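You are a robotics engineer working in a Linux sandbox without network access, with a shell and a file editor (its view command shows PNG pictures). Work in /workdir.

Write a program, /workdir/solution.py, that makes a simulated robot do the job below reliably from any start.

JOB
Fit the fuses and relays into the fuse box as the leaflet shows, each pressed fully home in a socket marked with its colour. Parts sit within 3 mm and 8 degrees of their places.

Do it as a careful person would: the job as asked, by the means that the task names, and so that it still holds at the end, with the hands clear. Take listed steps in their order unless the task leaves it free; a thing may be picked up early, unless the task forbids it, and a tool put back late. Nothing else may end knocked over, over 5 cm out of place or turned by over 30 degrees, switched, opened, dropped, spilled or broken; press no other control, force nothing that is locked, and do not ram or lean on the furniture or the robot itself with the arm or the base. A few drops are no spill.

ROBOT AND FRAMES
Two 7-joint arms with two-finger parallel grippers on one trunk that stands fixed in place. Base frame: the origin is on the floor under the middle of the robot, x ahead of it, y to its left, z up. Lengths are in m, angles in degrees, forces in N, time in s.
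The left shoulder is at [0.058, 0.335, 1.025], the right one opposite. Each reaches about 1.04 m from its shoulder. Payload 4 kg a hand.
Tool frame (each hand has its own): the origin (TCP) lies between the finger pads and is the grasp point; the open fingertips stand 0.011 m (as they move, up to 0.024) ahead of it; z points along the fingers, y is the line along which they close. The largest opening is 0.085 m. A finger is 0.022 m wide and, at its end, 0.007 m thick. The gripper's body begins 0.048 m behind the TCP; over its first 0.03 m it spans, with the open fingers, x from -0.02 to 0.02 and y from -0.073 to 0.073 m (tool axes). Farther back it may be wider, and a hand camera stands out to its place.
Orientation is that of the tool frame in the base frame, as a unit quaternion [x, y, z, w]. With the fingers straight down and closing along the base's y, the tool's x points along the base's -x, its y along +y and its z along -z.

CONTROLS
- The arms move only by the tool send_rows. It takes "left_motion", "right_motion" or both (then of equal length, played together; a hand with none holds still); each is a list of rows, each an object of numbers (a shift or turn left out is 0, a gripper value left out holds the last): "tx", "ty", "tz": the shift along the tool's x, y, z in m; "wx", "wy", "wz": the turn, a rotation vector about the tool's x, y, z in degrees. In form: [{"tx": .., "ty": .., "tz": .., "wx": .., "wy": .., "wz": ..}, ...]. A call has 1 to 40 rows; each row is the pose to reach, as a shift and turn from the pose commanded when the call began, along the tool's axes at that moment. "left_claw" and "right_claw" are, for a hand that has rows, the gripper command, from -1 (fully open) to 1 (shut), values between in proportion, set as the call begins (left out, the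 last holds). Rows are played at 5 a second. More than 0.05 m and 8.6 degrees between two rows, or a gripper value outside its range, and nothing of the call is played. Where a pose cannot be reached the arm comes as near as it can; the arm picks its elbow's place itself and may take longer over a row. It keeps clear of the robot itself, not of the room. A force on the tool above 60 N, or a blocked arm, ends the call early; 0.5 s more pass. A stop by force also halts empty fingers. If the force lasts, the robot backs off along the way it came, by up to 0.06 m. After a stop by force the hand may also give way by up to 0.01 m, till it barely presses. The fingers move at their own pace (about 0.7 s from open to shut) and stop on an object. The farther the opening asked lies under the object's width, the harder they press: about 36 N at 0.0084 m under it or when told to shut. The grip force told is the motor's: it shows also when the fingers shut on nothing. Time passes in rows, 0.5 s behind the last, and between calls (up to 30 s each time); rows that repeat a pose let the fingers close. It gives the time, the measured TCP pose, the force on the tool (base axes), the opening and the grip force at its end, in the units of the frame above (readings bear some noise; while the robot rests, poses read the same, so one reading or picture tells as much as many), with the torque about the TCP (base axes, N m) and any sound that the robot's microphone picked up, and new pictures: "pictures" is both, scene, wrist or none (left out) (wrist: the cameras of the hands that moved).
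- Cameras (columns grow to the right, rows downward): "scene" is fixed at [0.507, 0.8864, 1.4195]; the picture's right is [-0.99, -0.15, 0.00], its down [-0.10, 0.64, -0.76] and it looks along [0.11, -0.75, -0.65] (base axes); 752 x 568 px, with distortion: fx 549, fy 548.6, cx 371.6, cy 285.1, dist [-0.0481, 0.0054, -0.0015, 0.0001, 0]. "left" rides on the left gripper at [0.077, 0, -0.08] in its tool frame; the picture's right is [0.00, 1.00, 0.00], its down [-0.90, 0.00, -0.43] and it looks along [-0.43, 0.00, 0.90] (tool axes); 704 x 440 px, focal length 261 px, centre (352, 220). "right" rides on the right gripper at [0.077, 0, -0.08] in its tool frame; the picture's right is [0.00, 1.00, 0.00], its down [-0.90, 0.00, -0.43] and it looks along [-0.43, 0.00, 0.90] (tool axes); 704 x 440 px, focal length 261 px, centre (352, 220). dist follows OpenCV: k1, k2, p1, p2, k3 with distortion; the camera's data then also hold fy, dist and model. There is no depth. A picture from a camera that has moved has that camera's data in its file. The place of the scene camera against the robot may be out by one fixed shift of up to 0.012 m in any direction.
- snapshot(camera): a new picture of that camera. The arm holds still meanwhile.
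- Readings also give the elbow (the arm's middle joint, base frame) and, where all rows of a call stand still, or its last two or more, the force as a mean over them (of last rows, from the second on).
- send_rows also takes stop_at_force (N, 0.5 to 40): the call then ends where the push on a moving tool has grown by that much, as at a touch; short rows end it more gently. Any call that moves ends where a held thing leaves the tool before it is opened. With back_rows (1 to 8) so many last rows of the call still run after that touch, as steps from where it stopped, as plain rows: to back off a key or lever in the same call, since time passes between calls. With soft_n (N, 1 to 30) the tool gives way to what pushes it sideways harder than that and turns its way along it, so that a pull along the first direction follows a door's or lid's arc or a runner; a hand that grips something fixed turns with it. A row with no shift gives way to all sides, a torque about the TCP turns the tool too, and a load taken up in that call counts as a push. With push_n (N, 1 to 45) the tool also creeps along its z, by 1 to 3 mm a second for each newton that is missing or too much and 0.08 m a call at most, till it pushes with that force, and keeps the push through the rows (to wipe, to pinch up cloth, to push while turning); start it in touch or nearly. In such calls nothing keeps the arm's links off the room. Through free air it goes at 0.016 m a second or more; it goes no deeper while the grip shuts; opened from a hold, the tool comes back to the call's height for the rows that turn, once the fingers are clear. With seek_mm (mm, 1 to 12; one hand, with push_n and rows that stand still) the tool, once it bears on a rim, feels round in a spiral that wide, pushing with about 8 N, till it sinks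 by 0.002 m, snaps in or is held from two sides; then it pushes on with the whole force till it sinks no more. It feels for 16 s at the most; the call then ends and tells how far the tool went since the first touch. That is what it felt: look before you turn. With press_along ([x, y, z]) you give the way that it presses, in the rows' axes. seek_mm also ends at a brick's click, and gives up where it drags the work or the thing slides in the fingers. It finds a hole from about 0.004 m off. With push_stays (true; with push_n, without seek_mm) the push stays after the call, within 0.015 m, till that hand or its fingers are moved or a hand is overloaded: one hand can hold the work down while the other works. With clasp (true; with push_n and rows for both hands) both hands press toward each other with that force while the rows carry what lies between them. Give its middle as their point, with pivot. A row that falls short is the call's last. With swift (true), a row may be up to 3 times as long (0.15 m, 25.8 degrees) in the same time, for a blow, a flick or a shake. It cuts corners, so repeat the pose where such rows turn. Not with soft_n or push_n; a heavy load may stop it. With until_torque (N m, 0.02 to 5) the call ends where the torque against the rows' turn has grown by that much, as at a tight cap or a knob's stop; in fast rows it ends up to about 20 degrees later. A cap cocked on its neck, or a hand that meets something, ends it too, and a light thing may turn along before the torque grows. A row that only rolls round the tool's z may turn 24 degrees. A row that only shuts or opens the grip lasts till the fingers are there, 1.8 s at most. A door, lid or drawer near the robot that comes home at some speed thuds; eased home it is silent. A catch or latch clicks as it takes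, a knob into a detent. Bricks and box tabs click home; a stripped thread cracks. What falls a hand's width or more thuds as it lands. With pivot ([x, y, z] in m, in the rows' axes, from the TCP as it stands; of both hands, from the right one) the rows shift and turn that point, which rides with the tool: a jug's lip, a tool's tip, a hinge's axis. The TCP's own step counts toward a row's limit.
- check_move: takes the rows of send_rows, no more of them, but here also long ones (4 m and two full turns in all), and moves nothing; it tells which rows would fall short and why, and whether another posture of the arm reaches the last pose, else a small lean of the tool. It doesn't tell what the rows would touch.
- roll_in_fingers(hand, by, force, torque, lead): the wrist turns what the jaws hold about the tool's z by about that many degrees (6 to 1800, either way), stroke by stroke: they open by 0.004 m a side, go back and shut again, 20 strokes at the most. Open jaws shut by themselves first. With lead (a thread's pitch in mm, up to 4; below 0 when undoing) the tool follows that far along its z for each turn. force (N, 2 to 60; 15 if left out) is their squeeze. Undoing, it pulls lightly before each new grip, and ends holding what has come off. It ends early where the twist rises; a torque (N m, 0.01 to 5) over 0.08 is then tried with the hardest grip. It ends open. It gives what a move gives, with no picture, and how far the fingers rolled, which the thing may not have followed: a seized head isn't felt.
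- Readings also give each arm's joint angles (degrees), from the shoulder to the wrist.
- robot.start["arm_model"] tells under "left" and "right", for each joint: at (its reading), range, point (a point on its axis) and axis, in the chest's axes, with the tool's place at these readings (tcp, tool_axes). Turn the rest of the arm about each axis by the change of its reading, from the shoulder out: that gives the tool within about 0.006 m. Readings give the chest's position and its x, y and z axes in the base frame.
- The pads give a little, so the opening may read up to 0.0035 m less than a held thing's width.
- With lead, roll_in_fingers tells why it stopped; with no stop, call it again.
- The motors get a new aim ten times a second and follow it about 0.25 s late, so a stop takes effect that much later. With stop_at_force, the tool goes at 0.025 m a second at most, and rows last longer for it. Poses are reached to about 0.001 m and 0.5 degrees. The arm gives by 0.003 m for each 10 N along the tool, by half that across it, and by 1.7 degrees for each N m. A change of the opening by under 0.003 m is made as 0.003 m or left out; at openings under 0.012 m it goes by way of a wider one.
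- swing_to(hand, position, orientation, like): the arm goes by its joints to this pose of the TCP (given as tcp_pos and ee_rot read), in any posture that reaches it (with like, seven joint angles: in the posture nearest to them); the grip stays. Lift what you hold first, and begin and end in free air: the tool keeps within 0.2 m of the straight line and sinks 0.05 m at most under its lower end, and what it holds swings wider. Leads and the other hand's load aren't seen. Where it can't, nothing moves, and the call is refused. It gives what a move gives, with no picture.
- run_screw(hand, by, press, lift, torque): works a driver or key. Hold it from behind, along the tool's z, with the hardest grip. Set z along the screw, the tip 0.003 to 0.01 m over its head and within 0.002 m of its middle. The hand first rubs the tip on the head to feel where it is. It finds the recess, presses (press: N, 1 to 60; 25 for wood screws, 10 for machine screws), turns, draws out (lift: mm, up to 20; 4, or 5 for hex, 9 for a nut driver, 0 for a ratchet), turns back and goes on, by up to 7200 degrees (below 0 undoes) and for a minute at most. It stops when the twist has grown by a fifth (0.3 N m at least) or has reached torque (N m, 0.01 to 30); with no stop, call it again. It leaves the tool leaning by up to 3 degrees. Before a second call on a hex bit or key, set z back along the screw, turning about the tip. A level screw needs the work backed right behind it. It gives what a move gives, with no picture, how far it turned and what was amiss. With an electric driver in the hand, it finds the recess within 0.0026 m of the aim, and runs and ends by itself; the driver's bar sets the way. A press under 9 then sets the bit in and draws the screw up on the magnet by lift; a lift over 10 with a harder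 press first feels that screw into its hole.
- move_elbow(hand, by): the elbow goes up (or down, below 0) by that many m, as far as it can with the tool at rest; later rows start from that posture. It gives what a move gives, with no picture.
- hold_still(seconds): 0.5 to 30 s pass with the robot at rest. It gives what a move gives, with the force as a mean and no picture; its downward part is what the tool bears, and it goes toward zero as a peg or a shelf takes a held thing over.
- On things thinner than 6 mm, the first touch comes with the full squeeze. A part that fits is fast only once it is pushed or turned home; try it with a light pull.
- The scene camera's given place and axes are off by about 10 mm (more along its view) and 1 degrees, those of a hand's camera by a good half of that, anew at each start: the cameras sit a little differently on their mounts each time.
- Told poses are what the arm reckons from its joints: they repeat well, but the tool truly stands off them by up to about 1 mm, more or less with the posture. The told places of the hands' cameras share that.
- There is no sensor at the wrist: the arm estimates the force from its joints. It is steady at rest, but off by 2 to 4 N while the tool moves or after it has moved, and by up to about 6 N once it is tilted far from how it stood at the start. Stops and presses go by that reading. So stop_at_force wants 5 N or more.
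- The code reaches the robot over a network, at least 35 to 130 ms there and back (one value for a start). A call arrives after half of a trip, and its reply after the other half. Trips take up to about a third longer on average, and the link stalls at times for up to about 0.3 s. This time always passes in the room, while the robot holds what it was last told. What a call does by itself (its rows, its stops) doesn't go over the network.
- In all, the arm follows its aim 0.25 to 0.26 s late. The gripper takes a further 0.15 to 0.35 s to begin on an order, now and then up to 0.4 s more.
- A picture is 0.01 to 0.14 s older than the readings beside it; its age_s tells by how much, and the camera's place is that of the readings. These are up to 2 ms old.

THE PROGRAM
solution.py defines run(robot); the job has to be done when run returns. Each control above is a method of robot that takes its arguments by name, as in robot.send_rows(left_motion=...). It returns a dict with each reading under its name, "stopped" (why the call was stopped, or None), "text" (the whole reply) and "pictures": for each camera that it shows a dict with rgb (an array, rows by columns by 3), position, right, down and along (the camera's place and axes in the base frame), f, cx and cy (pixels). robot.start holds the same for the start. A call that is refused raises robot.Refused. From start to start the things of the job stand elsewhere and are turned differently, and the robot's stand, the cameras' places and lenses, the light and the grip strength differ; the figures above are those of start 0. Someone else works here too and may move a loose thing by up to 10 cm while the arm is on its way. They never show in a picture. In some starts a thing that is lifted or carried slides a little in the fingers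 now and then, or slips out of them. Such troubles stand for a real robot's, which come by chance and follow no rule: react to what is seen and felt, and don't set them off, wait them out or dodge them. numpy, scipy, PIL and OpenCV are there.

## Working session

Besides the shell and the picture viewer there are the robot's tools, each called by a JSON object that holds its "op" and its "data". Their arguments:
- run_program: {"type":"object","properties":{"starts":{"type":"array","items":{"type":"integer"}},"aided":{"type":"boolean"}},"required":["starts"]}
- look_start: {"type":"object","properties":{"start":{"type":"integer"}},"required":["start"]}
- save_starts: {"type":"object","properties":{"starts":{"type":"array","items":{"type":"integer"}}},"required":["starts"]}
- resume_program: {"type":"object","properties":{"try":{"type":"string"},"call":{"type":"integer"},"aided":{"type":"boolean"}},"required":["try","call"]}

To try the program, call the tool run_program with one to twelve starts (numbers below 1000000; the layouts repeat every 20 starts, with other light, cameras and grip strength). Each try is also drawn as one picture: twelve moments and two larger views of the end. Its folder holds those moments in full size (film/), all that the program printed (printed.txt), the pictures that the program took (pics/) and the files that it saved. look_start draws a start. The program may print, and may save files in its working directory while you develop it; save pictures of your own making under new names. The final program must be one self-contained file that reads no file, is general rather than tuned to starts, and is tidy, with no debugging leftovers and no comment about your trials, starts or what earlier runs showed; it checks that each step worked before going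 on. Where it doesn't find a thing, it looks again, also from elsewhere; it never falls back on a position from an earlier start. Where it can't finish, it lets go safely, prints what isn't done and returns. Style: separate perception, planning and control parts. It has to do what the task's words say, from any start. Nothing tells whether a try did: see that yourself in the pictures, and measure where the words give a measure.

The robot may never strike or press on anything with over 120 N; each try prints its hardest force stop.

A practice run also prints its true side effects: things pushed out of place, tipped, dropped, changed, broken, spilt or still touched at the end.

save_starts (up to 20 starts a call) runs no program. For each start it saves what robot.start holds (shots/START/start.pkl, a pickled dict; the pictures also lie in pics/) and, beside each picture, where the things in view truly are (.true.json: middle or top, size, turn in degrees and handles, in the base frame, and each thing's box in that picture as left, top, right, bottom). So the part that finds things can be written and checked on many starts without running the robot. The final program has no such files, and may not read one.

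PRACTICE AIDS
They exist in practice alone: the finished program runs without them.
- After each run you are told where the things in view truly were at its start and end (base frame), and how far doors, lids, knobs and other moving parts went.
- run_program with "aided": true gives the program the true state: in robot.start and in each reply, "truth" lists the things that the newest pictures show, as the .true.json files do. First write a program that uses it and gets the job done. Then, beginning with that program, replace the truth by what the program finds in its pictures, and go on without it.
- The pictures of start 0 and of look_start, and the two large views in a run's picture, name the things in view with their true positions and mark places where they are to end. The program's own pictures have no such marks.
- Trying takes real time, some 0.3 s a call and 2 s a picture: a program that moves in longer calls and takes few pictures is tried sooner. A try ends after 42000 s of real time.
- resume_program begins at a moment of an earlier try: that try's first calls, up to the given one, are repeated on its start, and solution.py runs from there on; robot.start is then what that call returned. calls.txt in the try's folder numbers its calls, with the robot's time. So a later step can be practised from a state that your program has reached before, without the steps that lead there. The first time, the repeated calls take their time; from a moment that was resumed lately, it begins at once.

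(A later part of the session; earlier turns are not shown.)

```bash
cd /workdir && cat dev/src/f_arm.py && cat dev/debug.py dev/stress.py
```

```text
# ======================================================================================
# Control: one arm
# ======================================================================================

STIFFNESS = 1500.0
HOVER = 0.04
BERTH = 0.028


class Hitch(Exception):
    """A step did not go as planned; the job recovers and tries again."""


class Arm:
    """One arm with its hand and camera. Poses and forces are in the box frame; load is what it holds (tool frame)."""

    def __init__(self, robot, hand, base):
        self.robot, self.hand, self.side = robot, hand, HANDS[hand]
        self.chain = Chain(robot.start, hand, base)
        self.calibration, self.mask_margin = Calibration(base), 20
        self.other = None
        self.reading = robot.start
        self.load = NO_POINTS

    def read(self, name):
        return np.array(self.reading[f"{self.hand}_{name}"])

    @property
    def told(self):
        """The tool's pose in the robot's base frame."""
        return pose(Rotation.from_quat(self.read("ee_rot")).as_matrix(), self.read("tcp_pos"))

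    @property
    def pose(self):
        return self.calibration.tool(self.told, self.chain.leverage(self.joints))

    @property
    def mount(self):
        return self.calibration.frames()[0]

    @property
    def joints(self):
        return np.radians(self.read("joint angles"))

    @property
    def opening(self):
        return float(self.read("opening"))

    @property
    def force(self):
        return self.chain.base[:3, :3] @ self.read("wrist_force")

    @property
    def heard_snap(self):
        return any(sound in str(self.reading.get("heard")) for sound in ("snap", "click"))

    @property
    def rest(self):
        return self.chain.base @ pose(tool_axes(-25 * self.side, 20), [0.42, 0.5 * self.side, 0.98])

    @property
    def is_at_rest(self):
        return gap_between(self.pose, self.rest)[0] < 0.02

    def rows(self, path, origin=None):
        """Rows toward the poses. Taken from the measured pose, they also make up for the arm's last miss."""
        steps = inverse(self.pose if origin is None else origin) @ np.array(path)
        values = np.hstack([steps[:, :3, 3], np.degrees(turn_of(steps[:, :3, :3]))])
        return {f"{self.hand}_motion": [dict(zip(("tx", "ty", "tz", "wx", "wy", "wz"), row)) for row in values.tolist()]}

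    def call(self, control, **arguments):
        try:
            return getattr(self.robot, control)(**arguments)
        except self.robot.Refused as refusal:
            raise Hitch(f"the {self.hand} arm refused: {refusal}") from refusal

    def send(self, path, opening=None, origin=None, **options):
        """One call along the path; an opening of 0 grips. Tells why it was stopped, if it was."""
        if opening is not None:
            options[f"{self.hand}_claw"] = float(np.clip(1 - 2 * opening / FULL_OPENING, -1, 1))
        self.reading = self.call("send_rows", **self.rows(path, origin), **options)
        return self.reading["stopped"]

    def glide(self, goal, step=0.015, **options):
        return self.send(straight_path(self.pose, goal, step), **options)

    def set_fingers(self, opening):
        """Opens or shuts the fingers and waits until they stand."""
        for _ in range(4):
            before = self.opening
            self.send([self.pose] * 3, opening)
            if abs(self.opening - (opening or before)) < MM or not opening and self.read("grasp_force") > 15:
                return

    def tug(self):
        """Pulls lightly upward. Tells whether the hand came free; if not, it lets up again."""
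        start = self.pose
        self.send([raised(start, height * MM) for height in (2.5, 5, 5)])
        dbg("note", text="tug%.1f" % ((self.pose[2, 3] - start[2, 3]) * 1e3))
        if self.pose[2, 3] - start[2, 3] > 1.8 * MM:
            return True
        self.send([self.pose] * 2, origin=raised(start, 5 * MM))
        return False

    def play(self, path, opening=None):
        """Follows a path through free air, in as many calls as it takes."""
        while len(path):
            turned = np.array([gap_between(self.pose, p)[1] for p in path[:40]])
            count = int(np.argmax(np.r_[turned, 180] > 165))
            stopped = self.send(path[:count], opening)
            if stopped or gap_between(self.pose, path[count - 1])[0] > 0.012:
                raise Hitch(f"the {self.hand} arm did not get where it was sent ({stopped or 'out of reach'})")
            path = path[count:]

    def lean_on(self, force):
        """Has the robot itself press down with that force, which may be more than a Push can give."""
        self.send([self.pose] * 15, push_n=force, press_along=(-UP @ self.pose[:3, :3]).tolist())

    def reaches(self, path):
        """Asks the robot whether the arm can follow the path."""
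        some = np.array(path)[::-1][::len(path) // 40 + 1][::-1]
        try:
            return "fall short" not in self.call("check_move", **self.rows(some))["text"]
        except Hitch:
            return False

    def travel(self, goal, terrain, opening=None, then=()):
        """Goes to the goal over everything in the way, in a posture that also reaches the poses in then."""
        wide, goals = terrain.widened(BERTH), np.array([goal, *then])
        if not self.can_reach(goals):
            raise Hitch(f"the {self.hand} arm does not reach there")
        self.raise_elbow(beyond=50)
        if self.try_routes(goals, wide, opening, make_room=True):
            return
        if self.raise_elbow(beyond=10) and self.try_routes(goals, wide, opening, make_room=True):
            return
        self.change_posture(goal, wide)
        if not self.try_routes(goals, wide, opening, make_room=True):
            raise Hitch(f"there is no way for the {self.hand} arm")

    def try_routes(self, goals, wide, opening=None, make_room=False):
        """Goes to the first of the goals if there is a way; with make_room the other arm may be sent out of it."""
        widths = {round(width / MM) for width in (self.opening, opening) if width is not None}
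        cloud = np.vstack([self.load] + [hand_cloud(width) for width in widths])
        for path, trail in itertools.islice(routes(self.chain, self.joints, self.pose, goals, wide, cloud), 5):
            if make_room and not self.passes(trail):
                make_room = False
                self.other.retire(wide)
            if self.passes(trail) and self.reaches([*path, *goals[1:]]):
                self.play(path, opening)
                return True
        return False

    def passes(self, trail):
        return arms_apart(self.chain, trail, self.other.chain, self.other.joints).min() > 0.012

    def retire(self, wide):
        """Goes to its own side of the table, if there is a way."""
        if not self.is_at_rest and not self.try_routes(self.rest[None], wide):
            self.raise_elbow(beyond=10)
            self.try_routes(self.rest[None], wide)

    def raise_elbow(self, beyond):
        """Brings the elbow back up if it has swung down by more than that many degrees. Tells whether it had."""
        if self.chain.swivel(self.joints) < beyond:
            return False
        dbg("note", text=f"ELBOW{self.hand[0]}{self.chain.swivel(self.joints):.0f}")
        self.reading = self.call("move_elbow", hand=self.hand, by=0.3)
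        return True

    def change_posture(self, goal, wide):
        """Swings, high over the tray, into the posture that suits the goal."""
        self.other.retire(wide)
        near, high = (pose(end[:3, :3], [min(end[0, 3], -0.06), end[1, 3], 0.18]) for end in (self.pose, goal))
        if not self.try_routes(near[None], wide):
            self.glide(raised(self.pose, max(0.18 - self.pose[2, 3], 0)), 0.04)
        like = self.chain.follow([straight_path(goal, high)], self.chain.postures(goal[None])[0])[0][0][-1]
        told = inverse(self.chain.base) @ self.chain.forward(like[None])[0][0]
        dbg("swing", hand=self.hand, goal=goal)
        self.reading = self.call("swing_to", hand=self.hand, position=told[:3, 3].tolist(),
                                 orientation=Rotation.from_matrix(told[:3, :3]).as_quat().tolist(),
                                 like=np.degrees(like).tolist())

    def sight(self, edges):
        return Sight(self.told, self.chain.leverage(self.joints), edges)

    def learn(self, sights, opening=None):
        self.calibration.learn(sights, opening)
        self.chain.base = self.calibration.frames()[1]
        dbg("learn", hand=self.hand, state=self.calibration.state, guessed=self.calibration.guessed_base)

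    def move_box(self, box):
        """Takes the box's newly found pose as the box frame."""
        self.calibration.guessed_base = inverse(box) @ self.calibration.guessed_base
        self.calibration.allow_for_creep(3 * MM)
        self.chain.base = self.calibration.frames()[1]
        dbg("learn", hand=self.hand, state=self.calibration.state, guessed=self.calibration.guessed_base)

    def can_reach(self, goal):
        return bool(np.isfinite(self.chain.strains(goal)).all())

    def look(self):
        """A view from the hand's camera, with both hands and the other arm masked out."""
        view = View(self.call("snapshot", camera=self.hand)["pictures"][self.hand], self.pose @ self.mount)
        pads, links = finger_solids(self.opening)
        view.hide(pads, self.pose, self.mask_margin)
        view.hide(links + HAND_BODY[:1], self.pose, self.mask_margin + 4)
        view.hide(sum(finger_solids(self.other.opening), HAND_BODY), self.other.pose, self.mask_margin + 3)
        middles, radii = self.other.chain.spheres(self.other.joints[None])
        limbs = np.linalg.norm(middles[0] - self.other.pose[:3, 3], axis=1) > 0.2
        view.hide_spheres(middles[0, limbs], radii[limbs])
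        return view


class Push:
    """Presses an arm's tool straight down against the arm's own springiness, and lets up again at the end.

    It keeps the tool's orientation and gives way sideways, so that the tray is not shoved.
    """

    def __init__(self, arm):
        self.arm, self.start, self.aim, self.idle = arm, arm.pose, arm.pose, arm.force
        self.snapped = False

    def __enter__(self):
        return self

    def __exit__(self, *_):
        if self.aim is not None:
            self.arm.send(straight_path(self.aim, self.arm.pose, 0.015), origin=self.aim)

    @property
    def force(self):
        return self.arm.force - self.idle

    @property
    def sunk(self):
        return self.start[2, 3] - self.arm.pose[2, 3]

    def deeper(self, by, sway=0.0):
        """Aims lower; with sway, it then rubs to and fro along the box's x so that the blades find their slot."""
        aside = 0.8 * self.force * [1, 1, 0] / STIFFNESS * (self.force[2] > 5)
        rot = self.start[:3, :3] @ self.arm.pose[:3, :3].T @ self.aim[:3, :3]
        origin, self.aim = self.aim, pose(rot, self.aim[:3, 3] + aside - by * UP)
        rubs = [shifted(self.aim, [share * sway, 0, 0]) for share in (-0.5, -1, -1, -0.3, 0.4, 1, 1, 0.4, 0) if sway]
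        stopped = self.arm.send([*straight_path(origin, self.aim, 3 * MM), *rubs], origin=origin)
        self.snapped |= self.arm.heard_snap
        dbg("push", sunk=self.sunk, force=self.force, off=(self.arm.pose - self.start)[:3, 3] * 1e3,
            turn=gap_between(self.arm.pose, self.start)[1], snapped=self.snapped, sway=sway)
        if stopped:
            self.aim = None

    def home(self, depth, lead_in=-np.inf):
        """Pushes ever harder until the part snaps in, it is stopped or at its limit, or the tool has sunk by depth.

        The limit is low as long as the tool has not sunk by lead_in.
        """
        for _ in range(16):
            limit = 47 if self.sunk > lead_in else 18
            if self.snapped or self.aim is None or self.force[2] > limit or self.sunk > depth:
                break
            self.deeper(4 * MM)


# ---- development wrapper
import pickle as _pk, time as _tm, traceback as _tb
_LOG = []
_N = [0]
import copy as _cp
_print = print
def print(*a):
    if not str(a[0]).startswith('trying'): _print(*a)
def dbg(tag, **kw):
    _LOG.append(dict(tag=tag, n=_N[0], **_cp.deepcopy(kw)))
    if tag == 'hitch' and sum(l.get('tag') == 'hitch' for l in _LOG) > _MAX: raise SystemExit
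_MAX = 14
class _Spy:
    def __init__(s, robot):
        s._r = robot; s.start = robot.start; s.Refused = robot.Refused; s._keep('start', {}, robot.start)
    def _keep(s, name, kw, r):
        c = {k: v for k, v in r.items() if k != 'pictures'}
        c['pictures'] = {k: {a: (b if a != 'rgb' else None) for a, b in p.items()} for k, p in r.get('pictures', {}).items()}
        _LOG.append(dict(call=name, n=_N[0], args=kw, reply=c, cpu=_tm.process_time(), wall=_tm.time()))
    def __getattr__(s, name):
        def f(**kw):
            _N[0] += 1
            r = getattr(s._r, name)(**kw); s._keep(name, kw, r); return r
        return f
_run = run
def run(robot):
    try: _run(_Spy(robot))
    except SystemExit: print('too many hitches')
    except Exception: print(_tb.format_exc()[-900:])
    finally:
        _pk.dump(_LOG, open('log.pkl', 'wb'))
        print('calls', _N[0], 'cpu %.0f' % _tm.process_time(), 'wall %.0f' % (_tm.time() - _LOG[0]['wall']), 'hitches', sum(l.get('tag') == 'hitch' for l in _LOG))


# ---- stress wrapper: forced drops over the box and weak pushes
_MAX = 60
_rng = np.random.default_rng(int(_tm.time() * 1e3) % 2 ** 31)
_dropped = set()
_fit, _home, _keep = Job.fit, Push.home, _Spy._keep
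def _stress_fit(self, socket):
    plan = self.in_hand; arm = plan.arm
    if socket not in _dropped and _rng.random() < {RELAY: 0.25, LARGE: 0.45, SMALL: 0.6}[socket.kind] and len(self.parts) + 1 == len(self.open_sockets) and not any(p.is_on_box for p in self.parts):
        _dropped.add(socket)
        goal = shifted(plan.put, [*_rng.uniform(-0.025, 0.025, 2), socket.kind.blade_length + HOVER + _rng.uniform(0, 0.02)])
        arm.travel(goal, self.terrain())
        arm.set_fingers(arm.opening + 0.02); arm.set_fingers(0.0)
        dbg('note', text='DROPPED')
        self.check_hold()
    _dropped.add(socket)
    _fit(self, socket)
def _stress_home(self, depth, lead_in=-np.inf):
    if _rng.random() > (0.2 if lead_in > 0 else 0.4): return _home(self, depth, lead_in)
    dbg('note', text='WEAK')
    for _ in range(5):
        if self.snapped or self.aim is None or self.force[2] > 9 or self.sunk > depth: break
        self.deeper(2.5 * MM)
def _stress_keep(s, name, kw, r):
    _keep(s, name, kw, r)
    if _N[0] > 1700 and name == 'snapshot': raise SystemExit
Job.fit, Push.home, _Spy._keep = _stress_fit, _stress_home, _stress_keep
```

```bash
cd /workdir && cat dev/src/e_plan.py
```

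```text
@lru_cache(maxsize=16)
def grip_clouds(width, opening):
    """Points on the pads' corners, the pads, the links and the hand's body, as it shuts from opening to width."""
    (shut, links), (spread, wide_links) = finger_solids(width), finger_solids(opening)
    return (np.vstack([block.corners for block in shut + spread]), skin(shut[::2] + spread, 3 * MM),
            skin(links + wide_links, 4 * MM), skin(HAND_BODY, 8 * MM))


class Room:
    """The space that the terrain leaves for a hand that opens by spread and may sink a little into the ground."""

    def __init__(self, terrain, margin, spread, sink):
        self.near, self.wide = terrain.widened(margin), terrain.widened(margin + 5 * MM)
        self.spread, self.sink = spread, sink

    def takes_pads(self, tools, width):
        fits = np.ones(len(tools), bool)
        for cloud in grip_clouds(width, width + self.spread)[:2]:
            fits[fits] = self.near.clearance(tools[fits], cloud) > -self.sink
        return fits

    def takes_hand(self, tools, width):
        links, body = grip_clouds(width, width + self.spread)[2:]
        return (self.near.clearance(tools, links) > 2 * MM) & (self.wide.clearance(tools, body) > 4 * MM)


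class Grips:
    """The sound ways to hold a kind of part, as tool poses in the part's frame.

    With skew 0 the pads lie on the part's sides, as they must to push it home. With another skew
    they close at that angle and pinch whatever sticks out farthest. The merit grows with the share
    that they cover. For each grip, laid is the tool's pose when the part is let go over a spot, and
    drop is how far the part then has to settle. Grips of one group come from the same direction.
    """

    def __init__(self, kind, skew):
        self.kind, self.skew, thickness = kind, skew, kind.half[2]
        first, closing, _ = about(UP, skew).T
        surface = skin([kind.body, *kind.blades], thickness / 3.5)
        along = surface @ closing
        faces = surface[along > along.max() - 0.5 * MM], surface[along < along.min() + 0.5 * MM]
        self.width, middle = np.ptp(along), closing * (along.max() + along.min()) / 2
        enough = 0.75 if skew else 0.25 if kind is SMALL else 0.4
        steps = np.arange(-24 * MM, 24 * MM, max(0.9 * MM, thickness / 5))
        asides, depths = (grid.ravel() for grid in np.meshgrid(steps, steps))
        rows = []
        for angle, side in itertools.product(range(0, 181, 10 if skew else 6), (1, -1)):
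            ahead = about(-closing, angle) @ first
            across = np.cross(side * closing, ahead)
            covers = [np.clip(np.minimum(11 * MM - np.abs(face @ across - asides[:, None]),
                                         depths[:, None] - face @ ahead) / (1.5 * MM), 0, 1) for face in faces]
            share = np.minimum(covers[0].mean(1), covers[1].mean(1)) / enough
            lopsided = np.abs(covers[0] @ faces[0][:, 2]) / (covers[0].sum(1) + 1e-9) / thickness
            off_centre = np.abs(asides - np.mean([face.mean(0) for face in faces], 0) @ across) * bool(skew)
            keep = (share > 0.55) & (depths < (surface @ ahead).max() + 4 * MM)
            tips = middle + asides[keep, None] * across + depths[keep, None] * ahead
            tools = pose(np.column_stack([across, side * closing, ahead]), tips - fingertip_z(self.width) * ahead)
            merits = np.minimum(share, 0.8 + 0.2 * share) - 0.5 * lopsided - 30 * off_centre
            tipping = about(-closing, 0 if 29 < angle < 151 else np.clip(angle, 36, 144) - angle)
            lowest = np.maximum(tips @ tipping[2] + 11 * MM * abs(across @ tipping[2]), (surface @ tipping[2]).max())
            laid = shifted(pose(tipping) @ tools, np.outer(thickness - lowest, UP))
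            rows.append((tools, merits[keep], laid, lowest - thickness, [len(rows)] * len(tips)))
        self.tools, self.merits, self.laid, self.drops, self.groups = (np.concatenate(each) for each in zip(*rows))
        self.for_pushing = (self.tools[:, 0, 2] > np.cos(np.radians(50))) & (self.tools[:, 0, 0] > 0)

    def at(self, frames, room, among):
        """Of the grips among, those whose pads have room on a part at one of the frames, with that frame and the tool pose."""
        among = np.flatnonzero(among)
        frame, grip = np.nonzero(frames[:, 2, :3] @ self.tools[among, :3, 2].T < -np.sin(np.radians(26)))
        tools = frames[frame] @ self.tools[among[grip]]
        fits = np.flatnonzero(np.abs(tools[:, 2, 1]) < 0.6)
        fits = fits[room.takes_pads(tools[fits], self.width)]
        return among[grip[fits]], frame[fits], tools[fits]

    def best_at(self, frames, room, among):
        """For each frame and direction the best grip for which the whole hand has room, and its tool pose."""
        grip, frame, tools = self.at(frames, room, among)
        order = np.argsort(-self.merits[grip])
        best = order[np.unique(self.groups[grip][order] * len(frames) + frame[order], return_index=True)[1]]
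        best = best[room.takes_hand(tools[best], self.width)]
        return grip[best], tools[best]


@lru_cache(maxsize=None)
def grips_of(kind, skew=0):
    return Grips(kind, skew)


@dataclass
class Plan:
    """Where the tool takes hold of a part and where it lets go. The fingers come with the given opening."""
    arm: "Arm"
    part: Part
    pick: np.ndarray
    put: np.ndarray
    grip: np.ndarray
    width: float
    opening: float
    merit: float

    @property
    def least_width(self):
        """Below this opening the fingers do not hold the part as planned; pinched askew, it may turn square."""
        return (self.width if abs(self.grip[1, 1]) > 0.99 else 2 * self.part.kind.half[:2].min()) - 3.5 * MM


RELEASE = 5 * MM
STROKE = 25 * MM


def lean(tools):
    """How far tools point away from straight down, in degrees."""
    return np.degrees(np.arccos(np.clip(-tools[..., 2, 2], -1, 1)))


def ranked(plans):
    return sorted((plan for plan in plans if np.isfinite(plan.merit)), key=lambda plan: -plan.merit)


def seatings(socket, terrain, among):
    """The best of the grips among with which a part can be pushed home in the socket, and their tool poses."""
    grips = grips_of(socket.kind)
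    room = Room(terrain, 2 * MM, RELEASE, -0.4 * MM)
    return grips.best_at(socket.seat @ socket.kind.symmetries, room, among & grips.for_pushing)


def has_room(put, kind, terrain):
    """Whether a hand that has pushed a part home at that pose is clear of its surroundings."""
    room, width = Room(terrain, MM, RELEASE, 0.0), 2 * kind.half[1]
    return room.takes_pads(put[None], width)[0] and room.takes_hand(put[None], width)[0]


def plan_fits(part, socket, terrain, arms):
    """The ways to take the part from where it lies straight into the socket, the best first."""
    grips, room, plans = grips_of(part.kind), Room(terrain, 2 * MM, 8 * MM, 0.6 * MM), []
    for frame in part.frame @ part.kind.symmetries:
        free = grips.at(frame[None], room, grips.for_pushing)[0]
        grip, puts = seatings(socket, terrain, np.isin(np.arange(len(grips.tools)), free))
        fits = room.takes_hand(frame @ grips.tools[grip], grips.width)
        grip, picks, puts = grip[fits], frame @ grips.tools[grip[fits]], puts[fits]
        for arm in arms:
            strain = arm.chain.strains(picks) + arm.chain.strains(puts)
            merits = grips.merits[grip] - 0.3 * strain - 0.008 * np.abs(lean(puts) - 30)
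            plans += [Plan(arm, part, *poses, grips.width, grips.width + room.spread, merit)
                      for *poses, merit in zip(picks, puts, grips.tools[grip], merits)]
    return ranked(plans)


def free_spots(kind, terrain):
    """Poses of a part lying flat on open, level ground."""
    places = np.array(list(itertools.product(np.arange(-0.125, 0.15, 0.015), np.arange(-0.5, 0.501, 0.02), [0.0])))
    places[:, 2] = ground_z(places)
    around = terrain.widened(kind.half[1] + 0.018).under(places)
    places = places[(around < places[:, 2] + MM) & (places[:, 2] < 0)] + kind.half[2] * UP
    return pose(about(UP, np.arange(0, 360, 30.0)) @ about([1, 0, 0], 180), places[:, None]).reshape(-1, 4, 4)


def handy_spots(part, socket, terrain, arms, avoid):
    """Free spots with their merits: high where an arm could take the part on to its socket."""
    grips, spots = grips_of(part.kind), free_spots(part.kind, terrain)
    merits = -2 - 3 * np.linalg.norm(spots[:, :2, 3] - [-0.05, 0.2 * np.sign(socket.place[1] + 0.02)], axis=1)
    grip, puts = seatings(socket, terrain, grips.drops < 0.5 * MM)
    coarse, cloud = terrain.widened(0.014), hand_cloud(round(grips.width / MM) + 8)
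    for arm in arms:
        strain = arm.chain.strains(puts) + 0.02 * np.abs(lean(puts) - 32)
        if np.isfinite(strain).any():
            picks = spots @ grips.tools[grip[strain.argmin()]]
            some = np.flatnonzero(arm.chain.within_reach(picks))
            some = some[coarse.clearance(picks[some], cloud[cloud[:, 2] < -0.01]) > 6 * MM]
            some = some[::len(some) // 250 + 1]
            merits[some] = np.maximum(merits[some], -0.5 * (strain.min() + arm.chain.strains(picks[some])))
    off_tray, behind_box = spots[:, 2, 3] - part.kind.half[2] < FLOOR_Z - MM, BEHIND_BOX.holds(spots[:, :3, 3])
    for tool in avoid:
        merits -= np.linalg.norm(spots[:, :3, 3] - tool[:3, 3], axis=1) < 0.04
    return spots, merits - 0.5 * off_tray - 9 * behind_box - 1.5 * np.linalg.norm(spots[:, :3, 3] - part.place, axis=1)


def best_laying(arm, tools, merits, width, room):
    """Of the tool poses at the spots, the best for which there is room and reach, with its merit."""
    some = np.flatnonzero(arm.chain.within_reach(tools))
    some = some[np.argsort(-merits[some])[:40]]
    some = some[room.takes_pads(tools[some], width)]
    some = some[room.takes_hand(tools[some], width)][:12]
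    worth = merits[some] - 0.3 * arm.chain.strains(tools[some])
    return (tools[some[worth.argmax()]], worth.max()) if len(some) else (None, -np.inf)


def plan_moves(part, socket, terrain, arms, avoid):
    """The ways to lay the part down where it is easier to take, away from the tool poses to avoid, the best first."""
    spots, spot_merits = handy_spots(part, socket, terrain, arms, avoid)
    spot_room = Room(terrain, 4 * MM, 8 * MM, 0.0)
    roomy, tight = Room(terrain, 2 * MM, 8 * MM, 0.6 * MM), Room(terrain, 1 * MM, 4 * MM, 0.6 * MM)
    for room, skews in itertools.product((roomy, tight), ([0], range(15, 180, 15))):
        takes = []
        for grips in (grips_of(part.kind, skew) for skew in skews):
            grip, picks = grips.best_at(part.frame @ part.kind.symmetries, room, grips.drops < 1)
            for arm in arms:
                merits = grips.merits[grip] - 40 * grips.drops[grip] - 0.3 * arm.chain.strains(picks) - 0.003 * lean(picks)
                takes += [(merit, arm, grips, i, pick) for merit, i, pick in zip(merits, grip, picks) if np.isfinite(merit)]
        takes, plans = sorted(takes, key=lambda take: -take[0]), []
        for merit, arm, grips, i, pick in takes[::len(takes) // 20 + 1]:
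            put, worth = best_laying(arm, raised(spots @ grips.laid[i], 0.4 * MM), spot_merits, grips.width, spot_room)
            plans.append(Plan(arm, part, pick, put, grips.tools[i], grips.width, grips.width + room.spread, merit + worth))
        if ranked(plans):
            return ranked(plans)
    return []


def fingertip_at(places, axes):
    """Poses of a leaning tool whose shut fingers have their lowest edge at the places."""
    return pose(axes, places - axes @ [-11 * MM, 0, fingertip_z(0)])


def plan_drags(part, terrain, arms):
    """The ways to draw a part into the open with the slanted end of the shut fingers laid over its far edge."""
    body = apply(part.frame, skin([part.kind.body], MM))
    top, foot = body[body[:, 2] > body[:, 2].max() - MM], part.place + 0.8 * (body - part.place)
    slant, overlap, shares = 25.0, 2 * MM, np.linspace(0, 1, 6)
    rings = (about(UP, np.arange(0, 360, 15.0))[:, :, 0] * np.linspace(1.3, 2.5, 4)[:, None, None]).reshape(-1, 3)
    rooms, plans = [Room(terrain, margin, 0.0, 0.0) for margin in (0.0, MM, 2 * MM)], []
    for heading, offset in itertools.product(range(0, 360, 15), np.linspace(-0.8, 0.8, 7) * part.kind.half[1]):
        way, aside, _ = about(UP, heading).T
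        under = top[np.abs((top - part.place) @ aside - offset) < 6 * MM] - part.place
        path = shares[:, None] * STROKE * way
        if not len(under) or terrain.clearance(pose(place=path[1:]), foot).min() < -MM:
            continue
        edge = part.place + ((under @ way).min() - overlap) * way + offset * aside
        edge[2] = top[:, 2].max() - overlap * np.tan(np.radians(slant))
        tools = fingertip_at(edge + path, tool_axes(heading, slant))
        leeway = sum(room.takes_pads(tools[:3], 0.0).all() for room in rooms)
        if leeway and rooms[0].takes_hand(tools, 0.0).all():
            around = part.place + path[-1] + rings * part.kind.half[1]
            merit = 3 * np.mean(terrain.under(around) < body[:, 2].min() + MM) + 0.3 * leeway - 30 * abs(offset)
            plans.append((merit, tools[0], tools[-1]))
    plans = sorted(plans, key=lambda plan: -plan[0])[:30]
    return ranked(Plan(arm, part, pick, put, inverse(part.frame) @ pick, 0.0, 0.0, merit - 0.3 * strain)
                  for arm in arms
                  for (merit, pick, put), strain in zip(plans, arm.chain.strains(np.array([plan[1] for plan in plans]))))


def plan_press(socket, arms):
    """The arm and tool pose that put the shut fingers' edge on the top of a part that is home."""
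    top = np.array([*socket.place, socket.part_block.high[2]])
    tools = fingertip_at(top, np.array([tool_axes(heading, tilt) for heading in (0, 20, -20) for tilt in (10, 18, 26)]))
    costs = np.array([arm.chain.strains(tools) + 0.02 * lean(tools) for arm in arms])
    arm, tool = np.unravel_index(costs.argmin(), costs.shape)
    return arms[arm], tools[tool]


def clear_of(terrain, tool):
    """The tool pose, raised if need be so that the shut fingers stay well over everything."""
    return raised(tool, max(0.035 - terrain.widened(0.03).clearance(tool[None], hand_cloud(4))[0], 0))


def side_step(arm, tool, terrain):
    """A pose beside the tool's that gives its camera a second, different sight of what lies under it."""
    tools = shifted(tool, 0.055 * np.outer([1, -1], unit(tool[:3, 1] * [1, 1, 0])))
    lifts = np.maximum(0.02 - terrain.widened(0.015).clearance(tools, hand_cloud(40)), 0)
    tools = shifted(tools, lifts[:, None] * UP)
    return tools[np.argmin(arm.chain.strains(tools) + 20 * lifts)]


def watch_poses(watcher, holder, kind, frame, blocks, terrain):
    """Poses from which the watcher's camera sees the held part well and from another side than the holder's."""
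    tool, points = holder.pose, apply(frame, skin([kind.body, kind.plug], kind.half[2]))
    target = apply(frame, np.array([[kind.half[0], 0, 0]]))[0]
    axes = np.array([tool_axes(heading, tilt) for heading in range(-120, 121, 15) for tilt in (45, 60, 75)])
    tools = np.concatenate([looking_at(target, axes, distance) for distance in (0.18, 0.21, 0.25, 0.3)])
    tools = tools[terrain.widened(0.02).clearance(tools, hand_cloud(round(FULL_OPENING / MM))) > 0.015]
    eyes = (tools @ CAMERA_IN_TOOL)[:, :3, 3]
    hand = finger_solids(holder.opening + MM)[0] + HAND_BODY + [Block.mm((-20, 20), (-60, 60), (-90, -18))]
    shown = np.array([np.mean(in_line_of_sight(eye, points, blocks)
                              & in_line_of_sight(local, apply(inverse(tool), points), hand))
                      for eye, local in zip(eyes, apply(inverse(tool), eyes))])
    sights, own = unit(target - eyes), unit(target - (tool @ CAMERA_IN_TOOL)[:3, 3])
    joints, strains = watcher.chain.postures(tools)
    merits = (2 * shown + np.linalg.norm(np.cross(sights, own), axis=1) + np.hypot(*sights[:, :2].T)
              - 0.3 * strains - 5 * np.linalg.norm(target - eyes, axis=1))
    for posture in holder.chain.follow([np.array([raised(tool, -0.02), raised(tool, 0.04)])], holder.joints)[0][0]:
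        merits[arms_apart(watcher.chain, joints, holder.chain, posture) < 0.018] = -np.inf
    return [tools[i] for i in np.argsort(-merits) if np.isfinite(merits[i])]
```

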